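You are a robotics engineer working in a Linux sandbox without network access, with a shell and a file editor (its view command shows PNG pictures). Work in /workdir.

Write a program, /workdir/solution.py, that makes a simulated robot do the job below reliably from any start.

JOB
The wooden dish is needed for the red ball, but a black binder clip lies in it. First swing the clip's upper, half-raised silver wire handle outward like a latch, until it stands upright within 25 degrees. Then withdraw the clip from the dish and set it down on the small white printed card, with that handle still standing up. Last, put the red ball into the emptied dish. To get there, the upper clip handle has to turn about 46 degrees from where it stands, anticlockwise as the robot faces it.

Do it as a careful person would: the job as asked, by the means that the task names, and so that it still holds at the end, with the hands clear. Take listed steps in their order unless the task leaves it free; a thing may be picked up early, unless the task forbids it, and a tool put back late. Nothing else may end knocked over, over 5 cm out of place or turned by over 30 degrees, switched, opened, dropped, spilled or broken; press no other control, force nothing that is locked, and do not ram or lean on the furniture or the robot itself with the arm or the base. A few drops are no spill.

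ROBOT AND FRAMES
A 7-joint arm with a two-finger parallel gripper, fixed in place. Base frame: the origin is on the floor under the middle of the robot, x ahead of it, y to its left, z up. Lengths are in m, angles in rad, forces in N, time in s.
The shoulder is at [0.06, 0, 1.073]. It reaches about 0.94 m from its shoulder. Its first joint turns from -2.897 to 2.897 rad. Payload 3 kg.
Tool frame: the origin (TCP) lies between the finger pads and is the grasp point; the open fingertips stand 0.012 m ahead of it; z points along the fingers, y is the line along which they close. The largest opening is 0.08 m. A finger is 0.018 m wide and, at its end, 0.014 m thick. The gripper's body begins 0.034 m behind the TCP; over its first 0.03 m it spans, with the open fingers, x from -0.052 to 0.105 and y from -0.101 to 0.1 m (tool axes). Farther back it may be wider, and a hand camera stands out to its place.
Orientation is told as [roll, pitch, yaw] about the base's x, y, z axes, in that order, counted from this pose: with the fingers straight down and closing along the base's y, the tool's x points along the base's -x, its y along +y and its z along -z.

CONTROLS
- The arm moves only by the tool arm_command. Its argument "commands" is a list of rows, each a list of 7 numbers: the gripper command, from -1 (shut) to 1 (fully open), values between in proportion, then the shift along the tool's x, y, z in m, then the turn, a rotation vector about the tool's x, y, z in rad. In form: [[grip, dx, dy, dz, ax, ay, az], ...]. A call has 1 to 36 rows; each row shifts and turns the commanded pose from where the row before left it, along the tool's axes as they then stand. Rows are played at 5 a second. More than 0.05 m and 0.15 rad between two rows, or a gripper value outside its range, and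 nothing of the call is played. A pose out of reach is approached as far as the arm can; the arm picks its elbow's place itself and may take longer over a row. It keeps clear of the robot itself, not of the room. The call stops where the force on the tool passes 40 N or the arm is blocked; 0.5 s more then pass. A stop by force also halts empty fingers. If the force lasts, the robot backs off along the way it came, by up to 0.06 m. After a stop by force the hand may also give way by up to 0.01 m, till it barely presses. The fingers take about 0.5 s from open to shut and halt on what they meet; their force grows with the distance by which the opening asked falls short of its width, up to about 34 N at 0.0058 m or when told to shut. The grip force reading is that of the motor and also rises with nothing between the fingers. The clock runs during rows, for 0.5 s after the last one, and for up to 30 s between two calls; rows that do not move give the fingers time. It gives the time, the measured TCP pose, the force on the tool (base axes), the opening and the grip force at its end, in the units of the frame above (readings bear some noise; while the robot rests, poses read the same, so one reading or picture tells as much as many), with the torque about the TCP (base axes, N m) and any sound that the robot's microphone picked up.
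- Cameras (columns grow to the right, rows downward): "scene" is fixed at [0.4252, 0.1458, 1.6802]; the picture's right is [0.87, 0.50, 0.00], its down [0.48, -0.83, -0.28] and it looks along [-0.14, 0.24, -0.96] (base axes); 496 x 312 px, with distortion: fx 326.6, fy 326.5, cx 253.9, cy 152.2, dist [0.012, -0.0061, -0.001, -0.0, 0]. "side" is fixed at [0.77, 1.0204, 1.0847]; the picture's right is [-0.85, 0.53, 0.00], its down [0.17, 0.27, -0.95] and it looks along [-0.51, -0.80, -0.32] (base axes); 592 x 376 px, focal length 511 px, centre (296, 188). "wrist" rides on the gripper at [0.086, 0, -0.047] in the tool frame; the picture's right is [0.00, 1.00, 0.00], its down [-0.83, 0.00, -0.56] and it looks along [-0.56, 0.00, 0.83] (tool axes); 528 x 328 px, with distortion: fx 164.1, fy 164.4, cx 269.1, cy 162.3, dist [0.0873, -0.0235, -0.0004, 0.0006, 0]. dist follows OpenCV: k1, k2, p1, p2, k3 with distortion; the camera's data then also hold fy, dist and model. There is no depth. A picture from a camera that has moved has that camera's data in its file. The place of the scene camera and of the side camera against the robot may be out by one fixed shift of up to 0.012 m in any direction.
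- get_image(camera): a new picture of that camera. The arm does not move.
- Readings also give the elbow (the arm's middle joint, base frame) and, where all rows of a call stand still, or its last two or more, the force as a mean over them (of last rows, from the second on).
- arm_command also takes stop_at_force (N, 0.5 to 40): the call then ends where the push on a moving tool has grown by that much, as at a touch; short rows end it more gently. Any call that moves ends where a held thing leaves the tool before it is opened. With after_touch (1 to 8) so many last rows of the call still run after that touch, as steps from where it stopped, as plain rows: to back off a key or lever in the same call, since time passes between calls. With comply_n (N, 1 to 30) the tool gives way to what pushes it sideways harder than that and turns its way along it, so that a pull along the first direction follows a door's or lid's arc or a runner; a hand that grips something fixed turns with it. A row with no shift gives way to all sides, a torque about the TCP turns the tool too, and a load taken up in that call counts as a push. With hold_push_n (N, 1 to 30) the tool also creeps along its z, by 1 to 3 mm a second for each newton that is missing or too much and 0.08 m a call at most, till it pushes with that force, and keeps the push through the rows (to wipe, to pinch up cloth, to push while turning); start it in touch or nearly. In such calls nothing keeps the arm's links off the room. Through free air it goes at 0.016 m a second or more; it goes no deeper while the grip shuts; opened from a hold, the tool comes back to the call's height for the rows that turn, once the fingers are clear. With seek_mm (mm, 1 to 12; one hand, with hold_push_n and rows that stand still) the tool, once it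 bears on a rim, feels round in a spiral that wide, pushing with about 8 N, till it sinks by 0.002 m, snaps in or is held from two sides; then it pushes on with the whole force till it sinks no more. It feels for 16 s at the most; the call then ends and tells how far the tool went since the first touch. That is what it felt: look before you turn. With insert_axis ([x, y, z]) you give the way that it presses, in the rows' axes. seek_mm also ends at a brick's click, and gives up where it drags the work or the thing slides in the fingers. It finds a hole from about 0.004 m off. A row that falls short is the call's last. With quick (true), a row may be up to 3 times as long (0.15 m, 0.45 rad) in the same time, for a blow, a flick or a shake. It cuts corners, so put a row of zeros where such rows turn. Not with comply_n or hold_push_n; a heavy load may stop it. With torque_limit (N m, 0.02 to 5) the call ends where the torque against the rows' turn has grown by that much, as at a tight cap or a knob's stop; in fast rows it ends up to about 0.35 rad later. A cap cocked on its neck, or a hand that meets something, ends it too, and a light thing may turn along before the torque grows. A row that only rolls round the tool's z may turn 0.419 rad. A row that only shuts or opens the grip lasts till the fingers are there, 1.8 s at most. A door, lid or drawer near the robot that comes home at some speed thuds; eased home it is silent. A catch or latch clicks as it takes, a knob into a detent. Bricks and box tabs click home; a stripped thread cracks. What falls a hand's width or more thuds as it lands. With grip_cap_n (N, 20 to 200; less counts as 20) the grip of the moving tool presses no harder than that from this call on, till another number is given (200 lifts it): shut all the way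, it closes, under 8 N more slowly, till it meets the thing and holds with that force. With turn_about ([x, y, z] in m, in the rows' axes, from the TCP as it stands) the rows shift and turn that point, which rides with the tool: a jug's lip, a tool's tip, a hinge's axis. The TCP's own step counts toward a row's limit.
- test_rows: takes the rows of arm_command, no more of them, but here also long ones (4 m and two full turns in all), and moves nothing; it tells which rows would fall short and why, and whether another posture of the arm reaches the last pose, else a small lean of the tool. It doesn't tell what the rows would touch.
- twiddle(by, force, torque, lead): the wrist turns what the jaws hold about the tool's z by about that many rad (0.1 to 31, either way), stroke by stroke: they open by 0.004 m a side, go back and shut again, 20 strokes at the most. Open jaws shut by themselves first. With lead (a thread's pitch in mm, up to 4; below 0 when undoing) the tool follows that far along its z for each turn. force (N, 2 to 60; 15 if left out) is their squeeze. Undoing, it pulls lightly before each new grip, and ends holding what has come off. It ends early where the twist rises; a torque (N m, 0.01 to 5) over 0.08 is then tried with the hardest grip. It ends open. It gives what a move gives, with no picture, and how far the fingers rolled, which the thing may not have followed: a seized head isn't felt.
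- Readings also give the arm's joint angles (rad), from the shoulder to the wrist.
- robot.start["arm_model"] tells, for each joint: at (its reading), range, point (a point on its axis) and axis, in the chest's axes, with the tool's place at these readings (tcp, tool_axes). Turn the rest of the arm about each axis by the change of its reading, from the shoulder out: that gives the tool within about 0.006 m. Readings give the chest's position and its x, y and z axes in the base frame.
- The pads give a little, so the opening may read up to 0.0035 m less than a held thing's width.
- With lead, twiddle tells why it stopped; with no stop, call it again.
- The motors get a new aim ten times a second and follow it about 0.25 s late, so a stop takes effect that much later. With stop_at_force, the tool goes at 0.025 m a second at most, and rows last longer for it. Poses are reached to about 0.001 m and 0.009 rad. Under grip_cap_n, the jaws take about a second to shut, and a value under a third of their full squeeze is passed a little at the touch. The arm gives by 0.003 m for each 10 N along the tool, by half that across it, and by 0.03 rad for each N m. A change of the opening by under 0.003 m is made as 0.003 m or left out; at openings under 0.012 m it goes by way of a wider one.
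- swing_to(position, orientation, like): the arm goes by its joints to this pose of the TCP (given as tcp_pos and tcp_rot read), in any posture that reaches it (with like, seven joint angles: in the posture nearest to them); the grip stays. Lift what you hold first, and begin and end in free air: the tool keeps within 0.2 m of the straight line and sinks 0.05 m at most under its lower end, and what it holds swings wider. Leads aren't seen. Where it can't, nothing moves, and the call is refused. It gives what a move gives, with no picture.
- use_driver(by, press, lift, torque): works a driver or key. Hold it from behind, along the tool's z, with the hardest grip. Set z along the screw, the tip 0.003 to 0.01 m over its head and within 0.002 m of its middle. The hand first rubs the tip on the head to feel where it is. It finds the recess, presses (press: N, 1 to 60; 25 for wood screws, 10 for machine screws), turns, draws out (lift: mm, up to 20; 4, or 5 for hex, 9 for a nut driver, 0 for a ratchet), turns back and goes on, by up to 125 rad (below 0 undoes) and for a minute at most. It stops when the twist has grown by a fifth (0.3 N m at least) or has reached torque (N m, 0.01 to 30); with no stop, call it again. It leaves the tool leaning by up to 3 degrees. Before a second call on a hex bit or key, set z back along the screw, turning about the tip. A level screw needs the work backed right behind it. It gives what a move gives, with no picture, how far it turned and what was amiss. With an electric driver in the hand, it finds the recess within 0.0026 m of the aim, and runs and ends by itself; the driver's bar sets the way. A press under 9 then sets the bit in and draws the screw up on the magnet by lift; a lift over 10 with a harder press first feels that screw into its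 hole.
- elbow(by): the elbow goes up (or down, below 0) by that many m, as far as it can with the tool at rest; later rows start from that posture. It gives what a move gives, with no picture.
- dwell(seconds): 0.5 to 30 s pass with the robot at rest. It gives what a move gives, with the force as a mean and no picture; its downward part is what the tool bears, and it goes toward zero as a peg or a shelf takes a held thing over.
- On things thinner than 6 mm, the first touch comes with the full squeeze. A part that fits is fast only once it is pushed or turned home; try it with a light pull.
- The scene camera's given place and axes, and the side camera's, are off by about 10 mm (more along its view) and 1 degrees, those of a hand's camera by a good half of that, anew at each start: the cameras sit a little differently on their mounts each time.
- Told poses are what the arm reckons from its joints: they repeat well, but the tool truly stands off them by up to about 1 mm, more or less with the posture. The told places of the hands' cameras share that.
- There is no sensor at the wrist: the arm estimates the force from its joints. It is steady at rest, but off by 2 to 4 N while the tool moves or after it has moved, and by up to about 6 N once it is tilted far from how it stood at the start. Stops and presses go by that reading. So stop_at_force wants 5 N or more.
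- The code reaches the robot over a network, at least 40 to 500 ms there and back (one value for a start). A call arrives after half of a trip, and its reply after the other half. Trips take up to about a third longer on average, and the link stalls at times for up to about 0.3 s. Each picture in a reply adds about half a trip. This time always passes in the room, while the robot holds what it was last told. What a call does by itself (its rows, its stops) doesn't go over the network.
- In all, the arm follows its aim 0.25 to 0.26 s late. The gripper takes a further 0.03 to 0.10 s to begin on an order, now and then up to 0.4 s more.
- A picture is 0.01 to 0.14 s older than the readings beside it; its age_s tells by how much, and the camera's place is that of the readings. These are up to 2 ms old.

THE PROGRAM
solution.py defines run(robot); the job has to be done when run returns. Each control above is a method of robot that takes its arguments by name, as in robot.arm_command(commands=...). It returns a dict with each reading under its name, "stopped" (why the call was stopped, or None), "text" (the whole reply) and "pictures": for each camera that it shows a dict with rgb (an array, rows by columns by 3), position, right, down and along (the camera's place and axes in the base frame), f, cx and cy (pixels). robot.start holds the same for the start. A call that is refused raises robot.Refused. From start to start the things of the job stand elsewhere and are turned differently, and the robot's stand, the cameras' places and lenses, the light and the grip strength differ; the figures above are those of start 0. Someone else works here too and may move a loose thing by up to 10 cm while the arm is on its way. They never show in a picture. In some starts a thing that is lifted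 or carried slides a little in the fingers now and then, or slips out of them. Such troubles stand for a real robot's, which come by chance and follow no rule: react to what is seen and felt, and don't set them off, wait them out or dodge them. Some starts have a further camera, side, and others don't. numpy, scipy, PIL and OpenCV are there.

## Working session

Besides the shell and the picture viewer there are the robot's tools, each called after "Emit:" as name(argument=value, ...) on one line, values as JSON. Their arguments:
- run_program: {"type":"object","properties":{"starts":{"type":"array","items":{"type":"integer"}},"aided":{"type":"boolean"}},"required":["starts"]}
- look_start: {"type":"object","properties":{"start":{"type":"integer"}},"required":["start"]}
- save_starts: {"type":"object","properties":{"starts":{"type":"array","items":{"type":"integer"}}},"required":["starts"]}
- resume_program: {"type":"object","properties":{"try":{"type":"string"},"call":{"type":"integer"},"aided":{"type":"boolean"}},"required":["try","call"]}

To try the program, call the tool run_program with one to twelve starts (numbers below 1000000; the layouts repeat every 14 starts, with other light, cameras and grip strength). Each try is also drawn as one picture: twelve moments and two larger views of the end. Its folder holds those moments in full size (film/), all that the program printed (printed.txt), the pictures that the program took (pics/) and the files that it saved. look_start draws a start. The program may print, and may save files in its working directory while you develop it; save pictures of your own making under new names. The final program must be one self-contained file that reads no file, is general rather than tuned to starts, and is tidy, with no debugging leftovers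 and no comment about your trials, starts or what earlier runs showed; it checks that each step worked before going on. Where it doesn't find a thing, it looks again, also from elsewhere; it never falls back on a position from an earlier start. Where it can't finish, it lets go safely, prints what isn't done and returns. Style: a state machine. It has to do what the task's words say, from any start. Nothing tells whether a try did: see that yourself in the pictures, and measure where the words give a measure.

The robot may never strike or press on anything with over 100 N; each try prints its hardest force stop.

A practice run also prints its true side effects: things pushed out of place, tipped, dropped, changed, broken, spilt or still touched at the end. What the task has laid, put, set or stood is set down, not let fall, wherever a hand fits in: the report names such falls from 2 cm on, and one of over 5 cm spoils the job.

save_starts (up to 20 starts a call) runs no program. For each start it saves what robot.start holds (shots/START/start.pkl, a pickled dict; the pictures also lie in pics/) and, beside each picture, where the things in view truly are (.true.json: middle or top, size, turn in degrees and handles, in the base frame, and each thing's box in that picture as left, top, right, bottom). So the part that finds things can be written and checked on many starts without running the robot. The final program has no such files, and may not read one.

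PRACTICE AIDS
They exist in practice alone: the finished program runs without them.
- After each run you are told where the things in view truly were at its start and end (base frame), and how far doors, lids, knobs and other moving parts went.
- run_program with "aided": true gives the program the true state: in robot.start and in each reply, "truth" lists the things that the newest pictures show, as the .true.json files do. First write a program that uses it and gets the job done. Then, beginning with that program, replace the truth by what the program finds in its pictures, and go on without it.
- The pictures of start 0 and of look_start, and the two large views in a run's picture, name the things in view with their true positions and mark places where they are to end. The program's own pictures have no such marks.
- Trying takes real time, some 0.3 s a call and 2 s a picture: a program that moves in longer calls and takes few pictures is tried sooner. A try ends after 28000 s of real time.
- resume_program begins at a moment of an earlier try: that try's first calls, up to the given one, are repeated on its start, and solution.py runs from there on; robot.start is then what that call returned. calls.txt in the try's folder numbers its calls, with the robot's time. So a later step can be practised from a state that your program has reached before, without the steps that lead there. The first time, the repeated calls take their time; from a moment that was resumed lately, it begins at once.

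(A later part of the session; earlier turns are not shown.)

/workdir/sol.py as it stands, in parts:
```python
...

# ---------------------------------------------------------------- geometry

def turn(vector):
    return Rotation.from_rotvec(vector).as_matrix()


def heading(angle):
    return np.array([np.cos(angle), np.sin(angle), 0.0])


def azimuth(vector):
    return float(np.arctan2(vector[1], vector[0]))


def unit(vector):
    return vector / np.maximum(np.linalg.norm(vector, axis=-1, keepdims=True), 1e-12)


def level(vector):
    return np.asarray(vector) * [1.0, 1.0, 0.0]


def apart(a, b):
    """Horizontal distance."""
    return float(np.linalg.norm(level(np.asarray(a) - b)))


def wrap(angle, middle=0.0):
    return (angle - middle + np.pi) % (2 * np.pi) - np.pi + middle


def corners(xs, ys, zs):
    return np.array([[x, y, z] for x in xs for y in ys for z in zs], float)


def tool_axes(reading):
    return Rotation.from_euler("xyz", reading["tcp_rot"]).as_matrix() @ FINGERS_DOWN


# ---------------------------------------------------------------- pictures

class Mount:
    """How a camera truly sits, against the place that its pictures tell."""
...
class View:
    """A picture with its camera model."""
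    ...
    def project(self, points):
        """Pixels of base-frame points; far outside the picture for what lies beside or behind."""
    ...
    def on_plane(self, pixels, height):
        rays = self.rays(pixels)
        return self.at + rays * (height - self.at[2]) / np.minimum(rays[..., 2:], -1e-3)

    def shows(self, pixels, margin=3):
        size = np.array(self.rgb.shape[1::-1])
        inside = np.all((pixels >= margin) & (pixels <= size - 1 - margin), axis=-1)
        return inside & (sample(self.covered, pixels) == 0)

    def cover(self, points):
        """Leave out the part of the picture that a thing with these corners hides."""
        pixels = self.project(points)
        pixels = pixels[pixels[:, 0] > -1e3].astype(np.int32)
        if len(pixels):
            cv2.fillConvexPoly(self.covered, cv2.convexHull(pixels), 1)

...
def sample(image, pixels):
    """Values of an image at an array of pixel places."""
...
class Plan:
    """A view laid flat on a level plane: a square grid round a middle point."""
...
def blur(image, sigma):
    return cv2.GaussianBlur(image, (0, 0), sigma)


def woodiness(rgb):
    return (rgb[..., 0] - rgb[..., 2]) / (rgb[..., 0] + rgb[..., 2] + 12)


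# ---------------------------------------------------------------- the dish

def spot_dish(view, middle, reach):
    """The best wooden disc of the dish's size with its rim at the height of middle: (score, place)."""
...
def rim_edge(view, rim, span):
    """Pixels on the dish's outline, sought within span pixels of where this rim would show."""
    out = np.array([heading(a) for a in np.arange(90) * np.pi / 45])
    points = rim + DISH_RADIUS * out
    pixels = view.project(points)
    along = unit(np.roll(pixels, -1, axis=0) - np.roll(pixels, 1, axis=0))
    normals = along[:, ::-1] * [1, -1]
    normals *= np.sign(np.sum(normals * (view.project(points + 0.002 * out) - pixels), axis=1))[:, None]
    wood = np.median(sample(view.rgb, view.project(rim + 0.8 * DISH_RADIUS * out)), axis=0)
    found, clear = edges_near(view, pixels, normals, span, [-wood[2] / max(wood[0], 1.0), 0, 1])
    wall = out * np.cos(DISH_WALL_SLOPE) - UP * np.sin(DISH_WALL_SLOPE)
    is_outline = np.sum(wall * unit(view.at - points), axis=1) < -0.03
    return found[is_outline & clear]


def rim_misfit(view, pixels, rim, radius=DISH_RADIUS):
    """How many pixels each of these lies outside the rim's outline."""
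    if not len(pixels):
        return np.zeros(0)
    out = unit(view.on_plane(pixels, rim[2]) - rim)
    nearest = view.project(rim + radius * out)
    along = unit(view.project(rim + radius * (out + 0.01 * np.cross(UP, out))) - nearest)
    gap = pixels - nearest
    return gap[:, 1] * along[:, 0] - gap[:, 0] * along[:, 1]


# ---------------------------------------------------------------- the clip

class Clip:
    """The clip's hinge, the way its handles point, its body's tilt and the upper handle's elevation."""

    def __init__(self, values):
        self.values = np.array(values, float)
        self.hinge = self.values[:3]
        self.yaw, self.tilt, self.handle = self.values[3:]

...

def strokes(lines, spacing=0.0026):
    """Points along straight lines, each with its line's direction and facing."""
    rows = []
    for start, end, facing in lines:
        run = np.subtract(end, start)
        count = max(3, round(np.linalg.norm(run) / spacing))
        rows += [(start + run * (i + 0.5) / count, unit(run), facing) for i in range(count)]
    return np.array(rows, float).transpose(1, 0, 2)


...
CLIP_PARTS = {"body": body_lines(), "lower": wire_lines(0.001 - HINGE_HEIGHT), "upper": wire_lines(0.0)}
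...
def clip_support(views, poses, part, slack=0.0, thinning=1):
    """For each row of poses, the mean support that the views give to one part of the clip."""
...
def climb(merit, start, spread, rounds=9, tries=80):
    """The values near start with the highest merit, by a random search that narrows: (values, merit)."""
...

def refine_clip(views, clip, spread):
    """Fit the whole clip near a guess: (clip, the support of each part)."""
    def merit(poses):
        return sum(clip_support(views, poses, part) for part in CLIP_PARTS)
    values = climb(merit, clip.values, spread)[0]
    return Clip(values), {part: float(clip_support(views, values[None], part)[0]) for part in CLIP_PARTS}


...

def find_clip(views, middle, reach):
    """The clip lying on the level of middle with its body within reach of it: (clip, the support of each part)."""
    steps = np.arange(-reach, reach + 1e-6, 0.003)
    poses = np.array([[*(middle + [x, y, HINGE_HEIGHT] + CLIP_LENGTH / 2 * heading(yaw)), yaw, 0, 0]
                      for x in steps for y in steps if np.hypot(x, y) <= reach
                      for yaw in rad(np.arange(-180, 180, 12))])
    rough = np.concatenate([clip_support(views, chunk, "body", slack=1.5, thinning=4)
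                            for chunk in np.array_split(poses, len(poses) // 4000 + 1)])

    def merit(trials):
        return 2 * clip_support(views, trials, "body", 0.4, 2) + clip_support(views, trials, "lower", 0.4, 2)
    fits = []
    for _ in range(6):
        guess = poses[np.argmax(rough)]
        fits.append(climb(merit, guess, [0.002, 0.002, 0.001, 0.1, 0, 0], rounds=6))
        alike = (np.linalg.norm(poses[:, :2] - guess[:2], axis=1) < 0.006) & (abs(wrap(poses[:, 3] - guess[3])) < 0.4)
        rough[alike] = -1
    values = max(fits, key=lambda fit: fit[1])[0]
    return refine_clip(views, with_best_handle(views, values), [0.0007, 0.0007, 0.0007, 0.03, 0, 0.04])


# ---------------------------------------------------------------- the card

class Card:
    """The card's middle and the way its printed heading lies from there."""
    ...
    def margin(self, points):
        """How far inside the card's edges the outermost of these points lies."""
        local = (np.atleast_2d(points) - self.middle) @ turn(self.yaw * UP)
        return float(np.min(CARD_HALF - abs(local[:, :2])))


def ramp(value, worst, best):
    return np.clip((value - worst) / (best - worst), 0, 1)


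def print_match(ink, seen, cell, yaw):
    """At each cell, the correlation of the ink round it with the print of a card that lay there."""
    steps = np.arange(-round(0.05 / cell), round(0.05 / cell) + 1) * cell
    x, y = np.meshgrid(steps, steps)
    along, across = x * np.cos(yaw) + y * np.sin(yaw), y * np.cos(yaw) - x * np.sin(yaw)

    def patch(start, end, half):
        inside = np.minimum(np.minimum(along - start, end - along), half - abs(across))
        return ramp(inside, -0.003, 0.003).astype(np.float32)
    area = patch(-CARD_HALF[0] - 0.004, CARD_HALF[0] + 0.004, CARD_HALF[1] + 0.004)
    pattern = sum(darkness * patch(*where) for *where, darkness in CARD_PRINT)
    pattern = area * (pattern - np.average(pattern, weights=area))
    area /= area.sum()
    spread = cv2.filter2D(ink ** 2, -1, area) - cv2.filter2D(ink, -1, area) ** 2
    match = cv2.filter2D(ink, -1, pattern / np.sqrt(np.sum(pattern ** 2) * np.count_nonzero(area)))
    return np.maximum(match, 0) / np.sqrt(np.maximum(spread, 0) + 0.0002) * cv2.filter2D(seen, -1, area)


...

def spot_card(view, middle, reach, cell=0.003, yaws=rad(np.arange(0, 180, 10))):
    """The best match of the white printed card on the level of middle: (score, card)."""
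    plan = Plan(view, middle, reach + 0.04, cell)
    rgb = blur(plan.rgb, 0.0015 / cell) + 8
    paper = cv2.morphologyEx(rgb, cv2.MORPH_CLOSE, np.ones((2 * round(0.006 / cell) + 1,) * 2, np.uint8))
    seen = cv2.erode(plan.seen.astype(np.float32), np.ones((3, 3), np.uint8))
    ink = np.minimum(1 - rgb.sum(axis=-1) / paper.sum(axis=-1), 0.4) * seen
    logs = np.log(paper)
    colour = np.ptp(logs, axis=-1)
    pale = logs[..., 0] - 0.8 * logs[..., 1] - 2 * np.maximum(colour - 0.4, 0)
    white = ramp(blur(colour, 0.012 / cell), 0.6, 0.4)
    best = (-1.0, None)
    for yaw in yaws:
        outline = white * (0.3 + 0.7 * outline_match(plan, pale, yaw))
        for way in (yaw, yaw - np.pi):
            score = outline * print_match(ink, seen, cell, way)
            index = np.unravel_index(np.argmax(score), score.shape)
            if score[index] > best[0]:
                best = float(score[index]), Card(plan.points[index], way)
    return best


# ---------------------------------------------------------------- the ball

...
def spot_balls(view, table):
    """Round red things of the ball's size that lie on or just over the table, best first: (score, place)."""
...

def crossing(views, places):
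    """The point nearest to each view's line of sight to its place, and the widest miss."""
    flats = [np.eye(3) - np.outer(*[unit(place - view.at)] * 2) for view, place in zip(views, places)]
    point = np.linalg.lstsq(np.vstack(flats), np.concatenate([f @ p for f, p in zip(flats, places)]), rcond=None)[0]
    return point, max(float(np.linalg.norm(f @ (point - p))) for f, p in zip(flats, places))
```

```bash
cd /workdir && cat > src/60_arm.py <<'E'


# ---------------------------------------------------------------- the arm

class Trouble(Exception):
    """A step did not work out; the message says how."""


def bearing(point):
    """The direction from the shoulder to a point."""
    return azimuth(point - SHOULDER)


def lean_toward(direction, angle):
    """The rotation vector that tips the wrist toward a level direction."""
    return np.cross(UP, heading(direction)) * angle


def wrist_allows(yaw, point):
    return abs(wrap(yaw - bearing(point) - WRIST_MIDDLE)) < WRIST_PLAY


class Pose:
    """A place of the TCP with the tool's axes. At yaw 0 the hand's camera is on the -x side."""

    def __init__(self, at, axes):
        self.at, self.axes = np.array(at, float), axes

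    @classmethod
    def of(cls, at, yaw, lean=(0, 0, 0)):
        return cls(at, turn(lean) @ turn(yaw * UP) @ FINGERS_DOWN)

    @property
    def lean(self):
        back = -self.axes[:, 2]
        return unit(np.cross(UP, back)) * np.arccos(min(back[2], 1.0))

    @property
    def yaw(self):
        """Counted so that it runs without a jump over the whole play of the wrist."""
        return wrap(azimuth(turn(-self.lean) @ -self.axes[:, 0]), bearing(self.at) + WRIST_MIDDLE)

    def shifted(self, by):
        return Pose(self.at + by, self.axes)

    def at_height(self, height):
        return Pose([*self.at[:2], height], self.axes)

    def backed(self, distance):
        return self.shifted(-distance * self.axes[:, 2])

    def turned(self, vector, about):
        return Pose(about + turn(vector) @ (self.at - about), turn(vector) @ self.axes)

    def points(self, local):
        return self.at + local @ self.axes.T

    def steps_to(self, goal, stride, angle):
        yaws, leans = (self.yaw, goal.yaw), (self.lean, goal.lean)
        turning = abs(yaws[1] - yaws[0]) + np.linalg.norm(leans[1] - leans[0])
        count = int(max(np.linalg.norm(goal.at - self.at) / stride, turning / angle)) + 1
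        return [Pose.of(*(a + (b - a) * (i + 1) / count for a, b in ((self.at, goal.at), yaws, leans)))
                for i in range(count)]


class Arm:
    """Moves the hand through base-frame poses, and checks that it got there."""

    def __init__(self, robot):
        self.robot = robot
        self.reading = robot.start
        self.grip = float(np.clip(2 * self.gap / FULL_OPENING - 1, -1, 1))

    @property
    def pose(self):
        return Pose(self.reading["tcp_pos"], tool_axes(self.reading))

    @property
    def gap(self):
        return self.reading["finger_gap"]

    def _steps(self, poses, stride, angle):
        return [step for a, b in zip([self.pose, *poses], poses) for step in a.steps_to(b, stride, angle)]

    def _rows(self, steps):
        return [[self.grip, *(a.axes.T @ (b.at - a.at)).tolist(),
                 *Rotation.from_matrix(a.axes.T @ b.axes).as_rotvec().tolist()]
                for a, b in zip([self.pose, *steps], steps)]

    def _play(self, rows, **options):
        self.reading = self.robot.arm_command(commands=rows, **options)
        return self.reading["stopped"]

    def reaches(self, poses):
        """Whether the arm gets through these poses, with a little to spare."""
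        if not all(wrist_allows(pose.yaw, pose.at) for pose in poses):
            return False
        farther = [pose.shifted(0.005 * unit(pose.at - SHOULDER)) for pose in poses]
        return "would fall short" not in self.robot.test_rows(commands=self._rows(self._steps(farther, 0.3, 0.8)))

    def feel_to(self, *poses, stride=FREE_STRIDE, force=None):
        """Go through the poses until something ends the move; return why it ended early, if it did."""
        steps = self._steps(poses, stride, 0.12)
        steps.append(steps[-1])
        options = {"stop_at_force": force} if force else {}
        for first in range(0, len(steps), 36):
            stopped = self._play(self._rows(steps[first:first + 36]), **options)
            if stopped:
                return stopped
        return None

    def move(self, *poses, stride=FREE_STRIDE, force=None):
        stopped = self.feel_to(*poses, stride=stride, force=force)
        if stopped:
            raise Trouble(f"a move was stopped: {stopped}")
        miss = np.linalg.norm(self.pose.at - poses[-1].at)
        if miss > 0.004 or Rotation.from_matrix(self.pose.axes.T @ poses[-1].axes).magnitude() > 0.06:
            raise Trouble(f"a move fell short by {miss:.3f} m")

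    def open_to(self, opening):
        self.grip = 2 * opening / FULL_OPENING - 1
        if abs(self.gap - opening) > 0.002:
            self._play([[self.grip, 0, 0, 0, 0, 0, 0]])

    def shut_on(self, width, name):
        self.grip = -1.0
        self._play([[self.grip, 0, 0, 0, 0, 0, 0]], grip_cap_n=GRIP_FORCE)
        if abs(self.gap - width) > 0.005:
            raise Trouble(f"the fingers shut to {self.gap:.3f} m, so they do not hold {name}")

    def wait(self, seconds):
        self.reading = self.robot.dwell(seconds=seconds)
E
cat > src/70_job.py <<'E'


# ---------------------------------------------------------------- the job

class Job:
    """The state machine. Each state is a method that returns the name of the next one, or raises Trouble."""

    AFTER_TROUBLE = {
        "find_dish": "find_dish", "study_dish": "find_dish",
        "seek_clip": "find_dish", "inspect_clip": "seek_clip", "swing_handle": "inspect_clip",
        "find_card": "find_card", "pick_clip": "inspect_clip", "carry_clip": "inspect_clip",
        "set_clip_down": "inspect_clip",
        "find_ball": "find_ball", "pick_ball": "find_ball", "carry_ball": "find_ball",
        "set_ball_down": "find_ball", "check_ball": "find_ball",
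    }
    MOST_VISITS = 12
    MOST_TROUBLES = 5

    def __init__(self, robot):
        self.robot = robot
        self.arm = Arm(robot)
        self.mount = Mount()
        self.home = self.arm.pose
        self.first_views = {name: View(picture) for name, picture in robot.start["pictures"].items() if name != "wrist"}
        self.table = self.rim = self.clip = self.card = self.ball = None
        self.card_views = []
        self.carried = None
        self.handle_is_up = self.clip_is_placed = self.ball_is_placed = False

    def run(self):
        state, visits, troubles = "find_dish", Counter(), Counter()
        while state != "done" and visits[state] < self.MOST_VISITS and troubles[state] < self.MOST_TROUBLES:
            visits[state] += 1
            try:
                state = getattr(self, state)()
            except (Trouble, self.robot.Refused) as trouble:
                print(f"{state}: {trouble}")
                troubles[state] += 1
                self.let_go()
                if troubles[state] < self.MOST_TROUBLES:
                    state = self.AFTER_TROUBLE[state]
        self.let_go()
        self.report()

    def report(self):
        steps = ((self.handle_is_up, "standing the clip's handle upright"),
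                 (self.clip_is_placed, "setting the clip on the card"),
                 (self.ball_is_placed, "putting the ball into the dish"))
        left = [name for done, name in steps if not done]
        print("Not done: " + "; ".join(left) if left else "Done.")

    # ---- the dish

    def find_dish(self):
        def spot(view):
            heights = np.arange(0.55, 1.0, 0.03) if self.rim is None else [self.rim[2]]
            score, rim = max((spot_dish(view, view.on_plane(view.middle, height), 0.7)
                              for height in heights if height < view.at[2] - 0.1), key=lambda found: found[0])
            return rim if score > 0.55 else None

        def confirm(guess):
            yaw = bearing(guess)
            view = self.look_from(Pose.of(guess - 0.15 * heading(yaw) + 0.23 * UP, yaw))
            score, rim = max((spot_dish(view, guess + rise * UP, 0.2) for rise in np.arange(-0.1, 0.121, 0.01)),
                             key=lambda found: found[0])
            return fit_rim([view], rim, free="height") if score > 0.55 else None

        self.rim = self.search("the dish", spot, confirm)
        self.table = self.rim[2] - RIM_HEIGHT
        return "study_dish"

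    def study_dish(self):
        """Look into the dish from several sides: that gives its place, how the camera sits, and the clip."""
        target, yaw = self.rim - 0.005 * UP, bearing(self.rim)
        views = [self.look_at(target, yaw + rad(way), rad(pitch), rad(lean))
                 for way, pitch, lean in ((90, 20, 15), (0, 0, 15), (-80, 0, 20), (-90, 25, 8))]
        rim = fit_rim(views, self.rim, free="mount")
        if rim is None:
            raise Trouble("the views do not agree on the dish's place")
        self.rim, self.table = rim, rim[2] - RIM_HEIGHT
        clip = find_clip(views, self.on_table(rim, DISH_FLOOR), 0.03)
        if not clip.is_sure:
            return "seek_clip"
        self.clip, self.table = clip, clip.hinge[2] - HINGE_HEIGHT - DISH_FLOOR
        return self.next_for_clip()

    # ---- the clip

    def next_for_clip(self):
        self.handle_is_up = abs(self.clip.handle - UPRIGHT) < UPRIGHT_PLAY
        self.clip_is_placed = (self.card is not None and not self.in_dish(self.clip.middle)
                               and self.card.margin(self.clip.footprint) > -0.001)
        if not self.handle_is_up:
            return "swing_handle"
        if not self.clip_is_placed:
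            return "find_card"
        return "done" if self.ball_is_placed else "find_ball"

    def seek_clip(self):
        """Look widely round the place where the clip was last."""
        around = self.on_table(self.rim if self.clip is None else self.clip.middle)
        views = [self.look_at(around, bearing(around) + way, rad(15), distance=0.2) for way in rad([-70, 70])]
        if self.in_dish(around):
            rim = fit_rim(views, self.rim)
            if rim is None or apart(rim, self.rim) > 0.005:
                return "find_dish"
        clip = find_clip(views, around, 0.13)
        if clip.support["body"] < 0.3:
            raise Trouble("the clip is not in sight")
        self.clip = clip
        return "inspect_clip"

    def inspect_clip(self):
        """Two slanting looks from one side show where the clip lies and how its handle stands."""
        guess = self.clip
        target = self.on_table(guess.hinge, 0.018)
        pairs = [[guess.yaw + side * way for way in rad([50, 130])] for side in (1, -1)]
        yaws = min((pair for pair in pairs if all(wrist_allows(yaw, target) for yaw in pair)),
                   key=lambda pair: max(self.turn_to(yaw, target) for yaw in pair))
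        views = [self.look_at(target, yaw) for yaw in sorted(yaws, key=lambda yaw: self.turn_to(yaw, target))]
        clip = find_clip(views, self.on_table(guess.middle, DISH_FLOOR * self.in_dish(target)), 0.018)
        if not clip.is_sure:
            raise Trouble("the clip does not lie flat where it should be")
        self.clip = clip
        if abs(wrap(clip.yaw - guess.yaw)) > rad(25):
            return "inspect_clip"
        if self.card is not None and not self.in_dish(target):
            self.check_card(views)
        return self.next_for_clip()

    def pinch_poses(self, leans):
        """Poses with the handle's loop between the pads, the plainest first; a roll toward the robot adds reach."""
        clip = self.clip
        at, along = clip.on_handle(PINCH_DISTANCE), heading(clip.yaw)
        roll_axis = along * np.sign(along @ lean_toward(bearing(at) + np.pi, 1))
        for flip in (0, np.pi):
            for roll in rad([0, 5, 9, 12]):
                for lean in leans:
                    yield Pose.of(at, clip.yaw + flip, roll * roll_axis).turned(lean_toward(clip.yaw, lean), at)

    def pinch_handle(self, pinch):
        self.arm.open_to(PINCH_OPENING)
        seen = refine_clip([self.look_from(pinch.backed(0.05))], self.clip, [0.002, 0.002, 0, 0.03, 0, 0])
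        if not seen.is_sure or apart(seen.hinge, self.clip.hinge) > 0.003:
            raise Trouble("the clip is no longer where it was")
        self.arm.move(pinch, stride=0.005, force=12)
        self.arm.shut_on(LOOP_WIDTH, "the handle's loop")

    def swing_handle(self):
        """Pinch the loop across its width and turn the hand about the clip's hinge."""
        clip = self.clip
        swing = UPRIGHT + SWING_EXTRA * np.sign(UPRIGHT - clip.handle) - clip.handle

        def stroke(pinch):
            return [pinch.turned(lean_toward(clip.yaw, -angle), clip.hinge) for angle in np.linspace(0, swing, 12)]
        pinches = self.pinch_poses(swing - rad([9, 4, 16, 25]))
        poses = self.choose("the handle", (stroke(pinch) for pinch in pinches))
        self.pinch_handle(poses[0])
        self.arm.move(*poses[1:], force=18)
        self.release(PINCH_OPENING)
        return "inspect_clip"

    def pick_clip(self):
        pinches = self.pinch_poses(rad([0, 10, -10, 20, -20]))
        pinch, = self.choose("the clip", ([pinch] for pinch in pinches))
        self.pinch_handle(pinch)
        self.carried, self.clip_is_placed = "clip", False
        self.carry_clip_to(self.arm.pose.shifted((self.table + CLIP_CARRY - self.clip.hinge[2]) * UP), force=15)
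        self.look_at_held_clip()
        return "carry_clip"

    def carry_clip(self):
        """Bring the clip over the card, and see that the card is still there."""
        options = sorted(self.card.yaw + rad(np.arange(0, 360, 15)), key=self.awkwardness)
        over, _ = self.choose("the card", ([self.hand_for(yaw, CLIP_CARRY), self.hand_for(yaw, HINGE_HEIGHT)]
                                           for yaw in options))
        self.carry_clip_to(over)
        card = self.card
        self.check_card([self.look_at_held_clip()], may_be_hidden=True)
        return "set_clip_down" if self.card is card else "carry_clip"

    def set_clip_down(self):
        down = self.hand_for(self.clip.yaw, HINGE_HEIGHT, self.clip.tilt if abs(self.clip.tilt) > rad(6) else 0)
        self.carry_clip_to(down.shifted(0.018 * UP), force=12)
        self.look_at_held_clip()
        self.lower(self.hand_for(self.clip.yaw, HINGE_HEIGHT))
        self.release(PINCH_OPENING)
        return "inspect_clip"

    def hand_for(self, yaw, height, tilt=0.0):
        """The hand's pose that brings the held clip over the card: at this yaw, its hinge so high, this tilt undone."""
        hinge = self.clip.hinge
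        goal = self.on_table(self.card.middle, height) + HINGE_PAST_MIDDLE * heading(yaw)
        righted = self.arm.pose.turned(lean_toward(self.clip.yaw, -tilt), hinge)
        return righted.turned((yaw - self.clip.yaw) * UP, hinge).shifted(goal - hinge)

    def awkwardness(self, yaw):
        """Lowest where the clip lies along the card, the hand hangs over bare table, and little turning is needed."""
        hand = self.hand_for(yaw, HINGE_HEIGHT)
        crowding = clutter(self.card_views, self.card, hand.points(HAND_SHADOW))
        return abs(np.sin(yaw - self.card.yaw)) + 6 * crowding + 0.1 * abs(hand.yaw - self.arm.pose.yaw)

    def carry_clip_to(self, pose, force=None):
        before = self.arm.pose
        try:
            self.arm.move(pose, stride=CARRY_STRIDE, force=force)
        finally:
            self.clip = self.clip.carried(before, self.arm.pose)
        self.check_grip(LOOP_WIDTH)

    def look_at_held_clip(self):
        """The clip may slide in the fingers: measure how it hangs now."""
        view = self.wrist_view()
        seen = held_clip(view, self.clip)
        if seen.support["body"] > 0.35:
            self.clip = seen
        return view

    # ---- the card

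    def find_card(self):
        def spot(view):
            score, card = spot_card(view, self.on_table(self.rim), 0.6)
            return card.middle if score > 0.6 else None

        def confirm(guess):
            views = []
            for way in rad([-60, 30, 120]):
                views.append(self.look_at(self.on_table(guess), bearing(guess) + way, distance=0.19))
                score, card = spot_card(views[-1], self.on_table(guess), 0.13)
                if score > 0.45 and len(views) > 1 and apart(card.middle, guess) < 0.006:
                    self.card_views = views
                    return card
                guess = card.middle if score > 0.45 else guess
            return None

        self.card = self.search("the card", spot, confirm, None if self.card is None else self.card.middle)
        return "pick_clip"

    def check_card(self, views, may_be_hidden=False):
        """With the clip on or over it: follow the card if it shows elsewhere, and forget it if it has gone."""
        for view in views:
            view.cover(self.clip.outline)
        here = max(spot_card(view, self.card.middle, 0.003, [self.card.yaw])[0] for view in views)
        score, card = max((spot_card(view, self.card.middle, 0.13) for view in views), key=lambda found: found[0])
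        if score > max(0.45, here + 0.1) and apart(card.middle, self.card.middle) > 0.005:
            self.card = card
        elif here < 0.1 and not may_be_hidden:
            self.card = None

    # ---- the ball

    def ball_yaws(self, ball):
        """The hand comes from the dish's side, with its camera toward the dish if the wrist allows that."""
        yaw = azimuth(ball - self.rim) if apart(ball, self.rim) > 0.2 else bearing(ball)
        return [yaw + way for way in rad([0, 20, -20, 40, -40, 60, -60]) if wrist_allows(yaw + way, ball)]

    def ball_near(self, view, place, reach):
        balls = [ball for score, ball in spot_balls(view, self.table) if score > 0.35 and apart(ball, place) < reach]
        return balls[0] if balls else None

    def find_ball(self):
        def spot(view):
            return self.ball_near(view, SHOULDER, 0.9)

        def confirm(guess):
            yaw = self.ball_yaws(guess)[0]
            stand = Pose.of(self.on_table(guess, 0.15) - 0.05 * heading(yaw), yaw)
            self.travel(stand.shifted(-0.06 * heading(yaw)))
            self.arm.move(stand, force=15)
            return self.ball_near(self.wrist_view(), guess, 0.25)

        self.ball_is_placed = False
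        self.arm.open_to(FULL_OPENING)
        self.ball = self.search("the ball", spot, confirm, self.ball)
        return "check_ball" if self.in_dish(self.ball) else "pick_ball"

    def pick_ball(self):
        self.arm.open_to(BALL_OPENING)
        for _ in range(3):
            at, away = self.on_table(self.ball, BALL_GRASP), bearing(self.ball)
            grasp, = self.choose("the ball", ([Pose.of(at, yaw, lean_toward(away, -lean))]
                                              for lean in rad([0, 8, 15]) for yaw in self.ball_yaws(at)))
            self.arm.move(grasp.at_height(self.table + 0.09), force=15)
            aim, self.ball = self.ball, self.ball_near(self.wrist_view(), self.ball, 0.13)
            if self.ball is None:
                raise Trouble("the ball is no longer where it was")
            if apart(self.ball, aim) < 0.008:
                break
        else:
            raise Trouble("the ball does not lie still")
        grasp = grasp.shifted(level(self.ball - aim))
        self.arm.move(grasp.shifted(0.04 * UP), grasp, stride=0.005, force=12)
        self.arm.shut_on(BALL_WIDTH, "the ball")
        self.carried = "ball"
        self.carry_ball_through([grasp.at_height(self.table + BALL_CARRY)], force=15)
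        return "carry_ball"

    def ball_rest(self):
        """The hand's pose with the ball on the middle of the dish's floor."""
        at, away = self.on_table(self.rim, DISH_FLOOR + BALL_RADIUS + 0.001), bearing(self.rim)
        return self.choose("the dish", ([Pose.of(at, away, lean_toward(away, -lean))] for lean in rad([0, 8, 15, 20])))[0]

    def carry_ball(self):
        """Bring the ball low over the table to the dish, rising where it passes the clip."""
        over = self.ball_rest().at_height(self.table + BALL_CARRY)
        way = self.arm.pose.at_height(over.at[2]).steps_to(over, 0.8 * CARRY_STRIDE, 0.1)
        self.carry_ball_through([step.shifted(0.02 * ramp(apart(step.at, self.clip.hinge), 0.085, 0.05) * UP)
                                 for step in way])
        view = self.wrist_view()
        view.cover(self.arm.pose.points(corners(*[(-0.018, 0.018)] * 3)))
        rim = fit_rim([view], self.rim)
        if rim is None:
            self.rim = self.search_with_ball()
            return "carry_ball"
        shift, self.rim = apart(rim, self.rim), rim
        return "set_ball_down" if shift < 0.01 else "carry_ball"

    def search_with_ball(self):
        """Find the dish again without lifting the ball: by the fixed cameras, and by turning the hand."""
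        for way in rad([90, -90]):
            self.carry_ball_through([Pose.of(self.arm.pose.at, bearing(self.arm.pose.at) + way)])
            for view in (self.wrist_view(), *self.fixed_views()):
                score, rim = spot_dish(view, self.rim, 0.25)
                if score > 0.55:
                    return rim
        raise Trouble("the dish is not in sight")

    def carry_ball_through(self, poses, force=None):
        try:
            self.arm.move(*poses, stride=CARRY_STRIDE, force=force)
        finally:
            self.ball = self.on_table(self.arm.pose.at, BALL_RADIUS)
        self.check_grip(BALL_WIDTH)

    def set_ball_down(self):
        rest = self.ball_rest()
        self.carry_ball_through([rest.shifted(0.035 * UP), rest.shifted(0.015 * UP)], force=12)
        self.lower(rest)
        self.release(BALL_RELEASE)
        return "check_ball"

    def check_ball(self):
        for way in rad([0, 70]):
            view = self.look_at(self.rim, bearing(self.rim) + way, rad(20))
            rim = fit_rim([view], self.rim)
            if rim is not None and self.ball_near(view, rim, DISH_RADIUS - 0.012) is not None:
                self.rim, self.ball_is_placed = rim, True
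                return "inspect_clip"
        raise Trouble("the ball is not seen in the dish")

    # ---- shared by the states

    def on_table(self, point, height=0.0):
        return np.array([*point[:2], self.table + height])

    def in_dish(self, point):
        return apart(point, self.rim) < DISH_RADIUS

    def turn_to(self, yaw, point):
        return abs(Pose.of(point, yaw).yaw - self.arm.pose.yaw)

    def hand_is_clear(self, pose):
        """Whether the gripper's body stays off the table and the dish."""
        if self.table is None:
            return True
        rim = (self.rim + DISH_RADIUS * RING - pose.at) @ pose.axes
        under = np.all((rim[:, :2] > HAND_BODY.min(axis=0)[:2] - 0.005) & (rim[:, :2] < HAND_BODY.max(axis=0)[:2] + 0.005), axis=1)
        return (pose.points(HAND_BODY)[:, 2].min() > self.table + 0.006
                and bool(np.all(rim[under, 2] > HAND_BODY[:, 2].max() + 0.005)))

    def choose(self, name, options):
        """The first list of poses that the hand can take."""
        for poses in options:
            if all(self.hand_is_clear(pose) for pose in poses) and self.arm.reaches(poses):
                return poses
        raise Trouble(f"{name} is out of reach")

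    def travel(self, goal):
        """Go there with the empty hand, keeping above the things on the table."""
        here = self.arm.pose
        floor = min(here.at[2], goal.at[2]) if self.table is None else self.table + TRAVEL_HEIGHT
        way = [pose.at_height(floor) for pose in (here, goal) if pose.at[2] < floor - 0.002]
        self.arm.move(*way, goal)

    def wrist_view(self):
        return View(self.robot.get_image(camera="wrist")["pictures"]["wrist"], self.mount, self.arm.reading)

    def fixed_views(self):
        return (View(self.robot.get_image(camera=name)["pictures"][name]) for name in self.first_views)

    def look_from(self, pose):
        self.travel(pose)
        return self.wrist_view()

    def look_at(self, target, yaw, pitch=0.0, lean=0.0, distance=0.15):
        """A picture with the target in its middle; the hand leans farther toward the robot where reach needs it."""
        def stand(extra):
            axes = Pose.of(target, yaw, lean_toward(yaw, pitch) + lean_toward(bearing(target), -lean - extra)).axes
            sight, at = axes @ CAMERA_ALONG, target - axes @ CAMERA_AT
            return [Pose(at - sight * max(distance, (at[2] - self.table - TRAVEL_HEIGHT) / sight[2]), axes)]
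        self.arm.open_to(max(self.arm.gap, PINCH_OPENING))
        return self.look_from(*self.choose("a place to look from", map(stand, rad([0, 8, 16, 26]))))

    def outlooks(self):
        """Pictures of the whole table, with the hand in ever new places."""
        yield from self.first_views.values()
        yield from self.fixed_views()
        for way in rad([0, -25, 25, -50]):
            yaw = bearing(self.home.at if self.rim is None else self.rim) + way
            stand = Pose.of([*(SHOULDER + 0.4 * heading(yaw))[:2], self.home.at[2]], yaw)
            if self.arm.reaches([stand]):
                yield self.look_from(stand)
                yield from self.fixed_views()

    def search(self, name, spot, confirm, last_place=None):
        """Take guesses from the outlooks until a close look confirms one."""
        for guess in chain([last_place], map(spot, self.outlooks())):
            if guess is not None and 0.25 < apart(guess, SHOULDER) < 0.95:
                found = confirm(guess)
                if found is not None:
                    return found
        raise Trouble(f"{name} is not in sight")

    def check_grip(self, width):
        if self.arm.gap < 0.4 * width:
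            raise Trouble(f"the {self.carried} has slipped out of the fingers")

    def lower(self, goal):
        """Go down until the held thing rests, or to the goal."""
        before = self.arm.pose
        self.arm.feel_to(goal, stride=0.0015, force=6)
        if self.carried == "clip":
            self.clip = self.clip.carried(before, self.arm.pose)

    def release(self, opening):
        self.arm.open_to(opening)
        self.carried = None
        self.arm.move(self.arm.pose.shifted(0.04 * UP), stride=0.005, force=15)

    def let_go(self):
        """Set down what the hand still carries, open it and lift it clear."""
        if self.table is None:
            return
        try:
            if self.carried and self.arm.gap > 0.005:
                self.lower(self.arm.pose.at_height(self.table + BALL_RADIUS))
            elif self.carried:
                self.arm.wait(2.0)
            self.carried = None
            if self.arm.grip < 0:
                self.arm.open_to(max(PINCH_OPENING, self.arm.gap + 0.008))
            if self.arm.pose.at[2] < self.table + TRAVEL_HEIGHT:
                self.arm.feel_to(self.arm.pose.at_height(self.table + TRAVEL_HEIGHT), stride=0.01)
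        except self.robot.Refused as refusal:
            print(f"could not let go: {refusal}")


def run(robot):
    Job(robot).run()
E
python3 - <<'E'
s=open('/workdir/src/10_view.py').read()
i=s.index("# ---------------------------------------------------------------- geometry")
head='''"""Stand the binder clip's handle up, move the clip from the dish to the card, and put the red ball into the dish."""

from collections import Counter
from itertools import chain

import cv2
import numpy as np
from scipy import ndimage, optimize
from scipy.spatial.transform import Rotation

rad = np.radians
UP = np.array([0.0, 0.0, 1.0])
RING = np.array([[np.cos(a), np.sin(a), 0.0] for a in np.arange(90) * np.pi / 45])

# The robot (m, rad); places on the hand are in tool axes.
SHOULDER = np.array([0.06, 0.0, 1.073])
FINGERS_DOWN = np.diag([-1.0, 1.0, -1.0])
WRIST_MIDDLE, WRIST_PLAY = rad(45), rad(158)   # the hand's yaw against its bearing from the shoulder
CAMERA_AT = np.array([0.086, 0.0, -0.0477])
CAMERA_ALONG = np.array([-0.5624, 0.0, 0.8269])
HAND_BODY = np.array([[x, y, z] for x in (-0.052, 0.105) for y in (-0.101, 0.101) for z in (-0.034, -0.064)])
HAND_SHADOW = np.array([[x, y, 0.0] for x in np.linspace(-0.05, 0.11, 9) for y in np.linspace(-0.1, 0.1, 11)
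                        if x < 0.04 or abs(y) < 0.05])
FULL_OPENING = 0.08

# The things (m, rad).
DISH_RADIUS = 0.052
RIM_HEIGHT = 0.0275          # of the dish's outline, over the table
DISH_FLOOR = 0.004
DISH_WALL_SLOPE = rad(8)
CLIP_HALF_WIDTH = 0.0161
CLIP_LENGTH = 0.024
CLIP_HEIGHT = 0.0133
HINGE_HEIGHT = 0.003
WIRE_BENDS = ((0.002, 0.0049), (0.0195, 0.004), (0.0346, 0.0075), (0.0384, 0.0))   # from the hinge, half width
LOOP_WIDTH = 0.016
BALL_RADIUS = 0.0167
BALL_WIDTH = 0.032           # as the fingers read it
CARD_HALF = np.array([0.036, 0.025])
CARD_PRINT = ((0.0, 0.032, 0.020, 0.08), (0.023, 0.0305, 0.018, 0.35),   # from, to, half width, darkness
              (0.017, 0.0205, 0.014, 0.12), (-0.033, -0.026, 0.005, 0.35))

# The handling (m, rad, N); heights are over the table.
UPRIGHT, UPRIGHT_PLAY, SWING_EXTRA = rad(93), rad(14), rad(3)
PINCH_DISTANCE = 0.031       # from the hinge, along the handle
PINCH_OPENING, BALL_OPENING, BALL_RELEASE = 0.034, 0.058, 0.041
GRIP_FORCE = 20
HINGE_PAST_MIDDLE = 0.006    # of the card: the clip's body and its lower handle then both lie on it
TRAVEL_HEIGHT = 0.10
CLIP_CARRY = 0.043           # of the hinge
BALL_GRASP, BALL_CARRY = 0.021, 0.063
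FREE_STRIDE, CARRY_STRIDE = 0.035, 0.016   # per row


'''
s=head+s[i:]
s=s.replace('''def corners(xs''','''def ramp(value, worst, best):
    return np.clip((value - worst) / (best - worst), 0, 1)


def corners(xs''')
open('/workdir/src/10_view.py','w').write(s)

s=open('/workdir/src/20_dish.py').read()
s=s.replace("    out = np.array([heading(a) for a in np.arange(90) * np.pi / 45])\n    points = rim + DISH_RADIUS * out","    points = rim + DISH_RADIUS * RING")
s=s.replace("0.002 * out","0.002 * RING").replace("DISH_RADIUS * out)), axis=0)","DISH_RADIUS * RING)), axis=0)").replace("wall = out *","wall = RING *")
s=s.replace("def rim_misfit(view, pixels, rim, radius=DISH_RADIUS):","def rim_misfit(view, pixels, rim):").replace("rim + radius *","rim + DISH_RADIUS *")
s=s.replace("    if not len(pixels):\n        return np.zeros(0)\n","")
s+='''

def fit_rim(views, guess, free="place"):
    """The middle of the rim that fits the outline in all views, or None.

    With free="height" its height is fitted too, and with free="mount" also how the camera sits."""
    spots = [spot_dish(view, guess, 0.14) for view in views]
    if min(score for score, _ in spots) < 0.4:
        return None
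    rims, mount = [rim for _, rim in spots], views[0].mount
    first_error = mount.error
    values = np.r_[np.mean(rims, axis=0), first_error]
    scale = 0.003 * np.eye(9)[:{"place": 2, "height": 3, "mount": 9}[free]]

    def misfits(trial):
        mount.error = trial[3:]
        return [rim_misfit(view, pixels, trial[:3]) for view, pixels in zip(views, edges)]

    def residuals(change):
        trial = values + change @ scale
        return np.concatenate([np.concatenate(misfits(trial)) / 0.5, trial[3:6] / 0.006, trial[6:] / 0.01])

    for span in (12, 4, 2):
        edges = [rim_edge(view, rim, span) for view, rim in zip(views, rims)]
        if min(map(len, edges)) < 15:
            break
        change = optimize.least_squares(residuals, np.zeros(len(scale)), loss="soft_l1", xtol=1e-4, ftol=1e-5).x
        values = values + change @ scale
        rims = [values[:3]] * len(views)
    else:
        if max(np.median(abs(misfit)) for misfit in misfits(values)) < 0.8:
            return values[:3]
    mount.error = first_error
    return None
'''
open('/workdir/src/20_dish.py','w').write(s)

s=open('/workdir/src/30_clip.py').read()
i=s.index("    def __init__(self, values):"); j=s.index("def strokes(")
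s=s[:i]+'''    def __init__(self, values, support=None):
        self.values = np.array(values, float)
        self.hinge = self.values[:3]
        self.yaw, self.tilt, self.handle = self.values[3:]
        self.support = support

    @property
    def is_sure(self):
        return self.support["body"] > 0.3 and self.support["lower"] > 0.27

    @property
    def middle(self):
        return self.hinge - CLIP_LENGTH / 2 * heading(self.yaw)

    @property
    def outline(self):
        """The corners of a box round the body."""
        box = corners((-CLIP_LENGTH, 0.001), (-CLIP_HALF_WIDTH, CLIP_HALF_WIDTH), (0, CLIP_HEIGHT))
        return self.hinge + (box - HINGE_HEIGHT * UP) @ turn(self.yaw * UP).T

    def on_handle(self, distance):
        return self.hinge + distance * (np.cos(self.handle) * heading(self.yaw) + np.sin(self.handle) * UP)

    def carried(self, before, after):
        """Where it is once the hand that holds it has gone from one pose to the other."""
        rotation = after.axes @ before.axes.T
        along = rotation @ heading(self.yaw)
        rise = np.arcsin(along[2])
        return Clip([*(after.at + rotation @ (self.hinge - before.at)), azimuth(along), self.tilt - rise, self.handle + rise])


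'''+s[j:]
s=s.replace('''def refine_clip(views, clip, spread):
    """Fit the whole clip near a guess: (clip, the support of each part)."""''','''def refine_clip(views, clip, spread):
    """Fit the whole clip near a guess."""''')
s=s.replace("return Clip(values), {part: float(clip_support(views, values[None], part)[0]) for part in CLIP_PARTS}","return Clip(values, {part: float(clip_support(views, values[None], part)[0]) for part in CLIP_PARTS})")
i=s.index("def find_clip(")
j=s.index("    rough = np.concatenate")
s=s[:i]+'''def dark_places(views, middle, reach):
    """Places within reach of middle that are dark enough, in some view, for the clip's body to lie there."""
    plans = [Plan(view, middle + 0.007 * UP, reach, 0.003) for view in views]
    shade = np.min([blur(plan.rgb[..., 0], 1) / (np.percentile(plan.rgb[..., 0], 85) + 1) for plan in plans], axis=0)
    places = plans[0].points - 0.007 * UP
    inside = np.linalg.norm(places - middle, axis=-1) <= reach
    return places[inside][np.argsort(shade[inside])[:900]]


def find_clip(views, middle, reach):
    """The best fit of a clip that lies on the level of middle, with its body within reach of it."""
    poses = np.array([[*(place + HINGE_HEIGHT * UP + CLIP_LENGTH / 2 * heading(yaw)), yaw, 0, 0]
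                      for place in dark_places(views, middle, reach) for yaw in rad(np.arange(-180, 180, 12))])
'''+s[j:]
s=s.replace("for _ in range(6):","for _ in range(12):")
s+='''

def held_clip(view, clip):
    """Fit the clip that hangs in the fingers: it may have slid along, tipped or twisted since this guess."""
    along = heading(clip.yaw)
    spread = np.array([[*(0.003 * along), 0, 0, 0], [*(0.003 * UP), 0, 0, 0], [*(0.001 * np.cross(UP, along)), 0, 0, 0],
                       [*(0.004 * unit(view.at - clip.hinge)), 0, 0, 0], [0, 0, 0, 0.06, 0, 0],
                       [*(-0.1 * PINCH_DISTANCE * along), 0, 0.1, -0.1]])
    rough = climb(lambda poses: clip_support([view], poses, "body", 1.5, 2), clip.values, 1.5 * spread, 6, 200)[0]
    fits = [refine_clip([view], Clip(guess), 0.5 * spread) for guess in (clip.values, rough)]
    return max(fits, key=lambda fit: 2 * fit.support["body"] + fit.support["lower"])
'''
open('/workdir/src/30_clip.py','w').write(s)

s=open('/workdir/src/40_card.py').read()
i=s.index("def ramp("); j=s.index("def print_match")
s=s[:i]+s[j:]
s=s.replace("def spot_card(view, middle, reach, cell=0.003, yaws=rad(np.arange(0, 180, 10))):","def spot_card(view, middle, reach, yaws=rad(np.arange(0, 180, 10))):")
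s=s.replace("    plan = Plan(view, middle, reach + 0.04, cell)\n    rgb = blur(plan.rgb, 0.0015 / cell) + 8","    plan = Plan(view, middle, reach + 0.06, 0.003)\n    rgb = blur(plan.rgb, 0.5) + 8")
s=s.replace("np.ones((2 * round(0.006 / cell) + 1,) * 2, np.uint8)","np.ones((5, 5), np.uint8)")
s=s.replace("white = ramp(blur(colour, 0.012 / cell), 0.6, 0.4)","white = ramp(blur(colour, 4), 0.6, 0.4) * (np.linalg.norm(plan.points - middle, axis=-1) < reach + 0.002)")
s=s.replace("print_match(ink, seen, cell, way)","print_match(ink, seen, plan.cell, way)")
s+='''

def clutter(views, card, points):
    """The share of these points that hang over something else than the bare table round the card."""
    shares = []
    for view in views:
        bare = np.median(sample(view.smooth, view.project(card.middle + 0.05 * RING)), axis=0)
        pixels = view.project(level(points) + card.middle[2] * UP)
        colours = sample(view.smooth, pixels)
        other = (abs(woodiness(colours) - woodiness(bare)) > 0.15) | (colours.sum(axis=-1) < 0.4 * bare.sum())
        shares.append(np.mean(other & view.shows(pixels)))
    return float(np.mean(shares)) if shares else 0.0
'''
open('/workdir/src/40_card.py','w').write(s)
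s=open('/workdir/src/50_ball.py').read()
s=s[:s.index("\n\ndef crossing")]
open('/workdir/src/50_ball.py','w').write(s)
s=open('/workdir/src/70_job.py').read()
s=s.replace("self.clip.footprint","self.clip.outline")
open('/workdir/src/70_job.py','w').write(s)
E
cat > dev_tail.py <<'E'


# ---- development recorder
import pickle as _pk, functools as _ft, time as _tm
def _log(*a): print(*a,file=open('log.txt','a'))
def _fmt(x):
    if isinstance(x,Clip): return 'Clip(%s yaw %.1f tilt %.1f handle %.1f %s)'%(np.round(x.hinge,4),*np.degrees(x.values[3:]),{k:round(v,2) for k,v in (x.support or {}).items()})
    if isinstance(x,Card): return 'Card(%s %.0f)'%(np.round(x.middle,3),np.degrees(x.yaw))
    if isinstance(x,Pose): return 'Pose(%s yaw %.0f lean %s)'%(np.round(x.at,4),np.degrees(x.yaw),np.round(np.degrees(x.lean[:2])))
    if isinstance(x,(tuple,list)): return '['+', '.join(_fmt(y) for y in x[:3])+']'
    if isinstance(x,(np.ndarray,float)): return str(np.round(x,4))
    return str(x)
def _traced(f,name):
    def g(*a,**k):
        r=f(*a,**k); _log('    ',name,_fmt(r)); return r
    return g
for _n in ('fit_rim','find_clip','held_clip','spot_card','spot_balls'): globals()[_n]=_traced(globals()[_n],_n)
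Job.choose=_traced(Job.choose,'choose')
def _state(f,name):
    def g(self):
        _log('STATE',name,'t',self.arm.reading['time'],'table',_fmt(self.table)); return f(self)
    return g
for _n in Job.AFTER_TROUBLE: setattr(Job,_n,_state(getattr(Job,_n),_n))
_play=Arm._play
def _p(self,rows,**o):
    s=_play(self,rows,**o); r=self.reading
    _log('  move',len(rows),o,_fmt(self.pose),'gap',r['finger_gap'],'F',r['wrist_force'],'q4,7',r['joint angles'][3],r['joint angles'][6],'STOP '+s if s else '',r.get('sound','')); return s
Arm._play=_p
_wv=Job.wrist_view; _cnt=[0]
def _w(self):
    o=self.robot.get_image(camera='wrist'); _cnt[0]+=1
    _pk.dump((o['pictures']['wrist'],{k:v for k,v in self.arm.reading.items() if k!='pictures'},self.mount.error,self.mount.offsets),open('v%02d.pkl'%_cnt[0],'wb'))
    _log('  picture',_cnt[0],[(t['name'][:8],t.get('pivot',t.get('centre',t.get('top'))),t.get('now',t.get('yaw')),t.get('tilt')) for t in o.get('truth',[]) if t['name'][:5]!='lower'])
    return View(o['pictures']['wrist'],self.mount,self.arm.reading)
Job.wrist_view=_w
E
cat > build.sh <<'E'
cd /workdir; cat src/[0-9]*.py > sol.py
[ "$1" = dev ] && cat sol.py dev_tail.py > solution.py
[ "$1" = final ] && cp sol.py solution.py
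python3 -c "import sol"
E
sh build.sh dev
wc -l sol.py
```

```text
1170 sol.py
```

Emit:
run_program(starts=[13], aided=true)

```text
start 13: the program ran to its end; ended at 152 s after 88 calls; force stops 0; side effects: none; picture: runs/008_start13/film.png
truly, at the start (base frame, m): upper clip handle middle [0.391, 0.698, 0.771], turned to 44.3 degrees (shut 0.0, open 145.0); binder clip middle [0.374, 0.714, 0.76], turned -135.0 degrees; white card middle [0.241, 0.448, 0.75], turned 70.0 degrees; red ball middle [0.581, 0.276, 0.773], turned -135.0 degrees; wooden dish top [0.389, 0.7, 0.754], turned -135.0 degrees; cardboard chute middle [0.353, 0.416, 0.792], turned -135.0 degrees; computer mouse middle [0.272, 0.258, 0.766], turned -143.0 degrees; wooden dish middle [0.389, 0.7, 0.765], turned -135.0 degrees; left mouse button middle [0.297, 0.247, 0.774], slid to -0.0 (shut 0.0, open 0.001); duct tape roll middle [0.451, 0.335, 0.777], turned -135.0 degrees; binder clip jaw middle [0.375, 0.714, 0.761], turned to -0.0 degrees (shut 0.0, open 28.0); lower clip handle middle [0.396, 0.693, 0.755], turned to 0.0 degrees (shut 0.0, open 176.0); mouse wheel middle [0.288, 0.238, 0.773], turned to 0.0 degrees (shut 0.0, open 360.0); right mouse button middle [0.277, 0.231, 0.774], slid to -0.0 (shut 0.0, open 0.001); cardboard sheet middle [0.499, 0.382, 0.751], turned -137.0 degrees
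truly, at the end (base frame, m): upper clip handle middle [0.243, 0.448, 0.772], turned to 88.4 degrees (shut 0.0, open 145.0); binder clip middle [0.233, 0.451, 0.757], turned -110.0 degrees; white card middle [0.241, 0.448, 0.75], turned 70.0 degrees; red ball middle [0.388, 0.699, 0.77], turned -4.0 degrees; wooden dish top [0.389, 0.7, 0.754], turned -135.0 degrees; binder clip jaw middle [0.233, 0.451, 0.758], turned to -0.0 degrees (shut 0.0, open 28.0); lower clip handle middle [0.262, 0.441, 0.751], turned to 0.0 degrees (shut 0.0, open 176.0); cardboard chute middle [0.353, 0.416, 0.792], turned -135.0 degrees; computer mouse middle [0.272, 0.258, 0.766], turned -143.0 degrees; left mouse button middle [0.297, 0.247, 0.774], slid to -0.0 (shut 0.0, open 0.001); right mouse button middle [0.277, 0.231, 0.774], slid to -0.0 (shut 0.0, open 0.001); duct tape roll middle [0.451, 0.335, 0.777], turned -135.0 degrees; cardboard sheet middle [0.499, 0.382, 0.751], turned -137.0 degrees; wooden dish middle [0.389, 0.7, 0.765], turned -135.0 degrees; brown ball seat middle [0.58, 0.275, 0.755], turned -93.0 degrees; beige computer lid middle [0.525, 0.134, 0.781], turned -157.0 degrees
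truly, parts that move: upper clip handle turns from 0 (shut) to 145 (open) degrees: 44.3 at the start, 44.1 to 88.6 on the way, 88.4 at the end; left mouse button slides from 0 (shut) to 1 (open) mm: -0 at the start, -0 to -0 on the way, -0 at the end; binder clip jaw turns from 0 (shut) to 28 (open) degrees: -0 at the start, -0 to -0 on the way, -0 at the end; lower clip handle turns from 0 (shut) to 176 (open) degrees: 0 at the start, 0 to 0.1 on the way, 0 at the end; mouse wheel turns from 0 (shut) to 360 (open) degrees: 0 at the start, 0 to 0 on the way, 0 at the end; right mouse button slides from 0 (shut) to 1 (open) mm: -0 at the start, -0 to -0 on the way, -0 at the end; lamp shade turns from 0 (shut) to -35 (open) degrees: -0 at the start, -0 to -0 on the way, -0 at the end; monitor screen turns from 0 (shut) to 16 (open) degrees: -0 at the start, -0 to -0 on the way, -0 at the end
Done.
```

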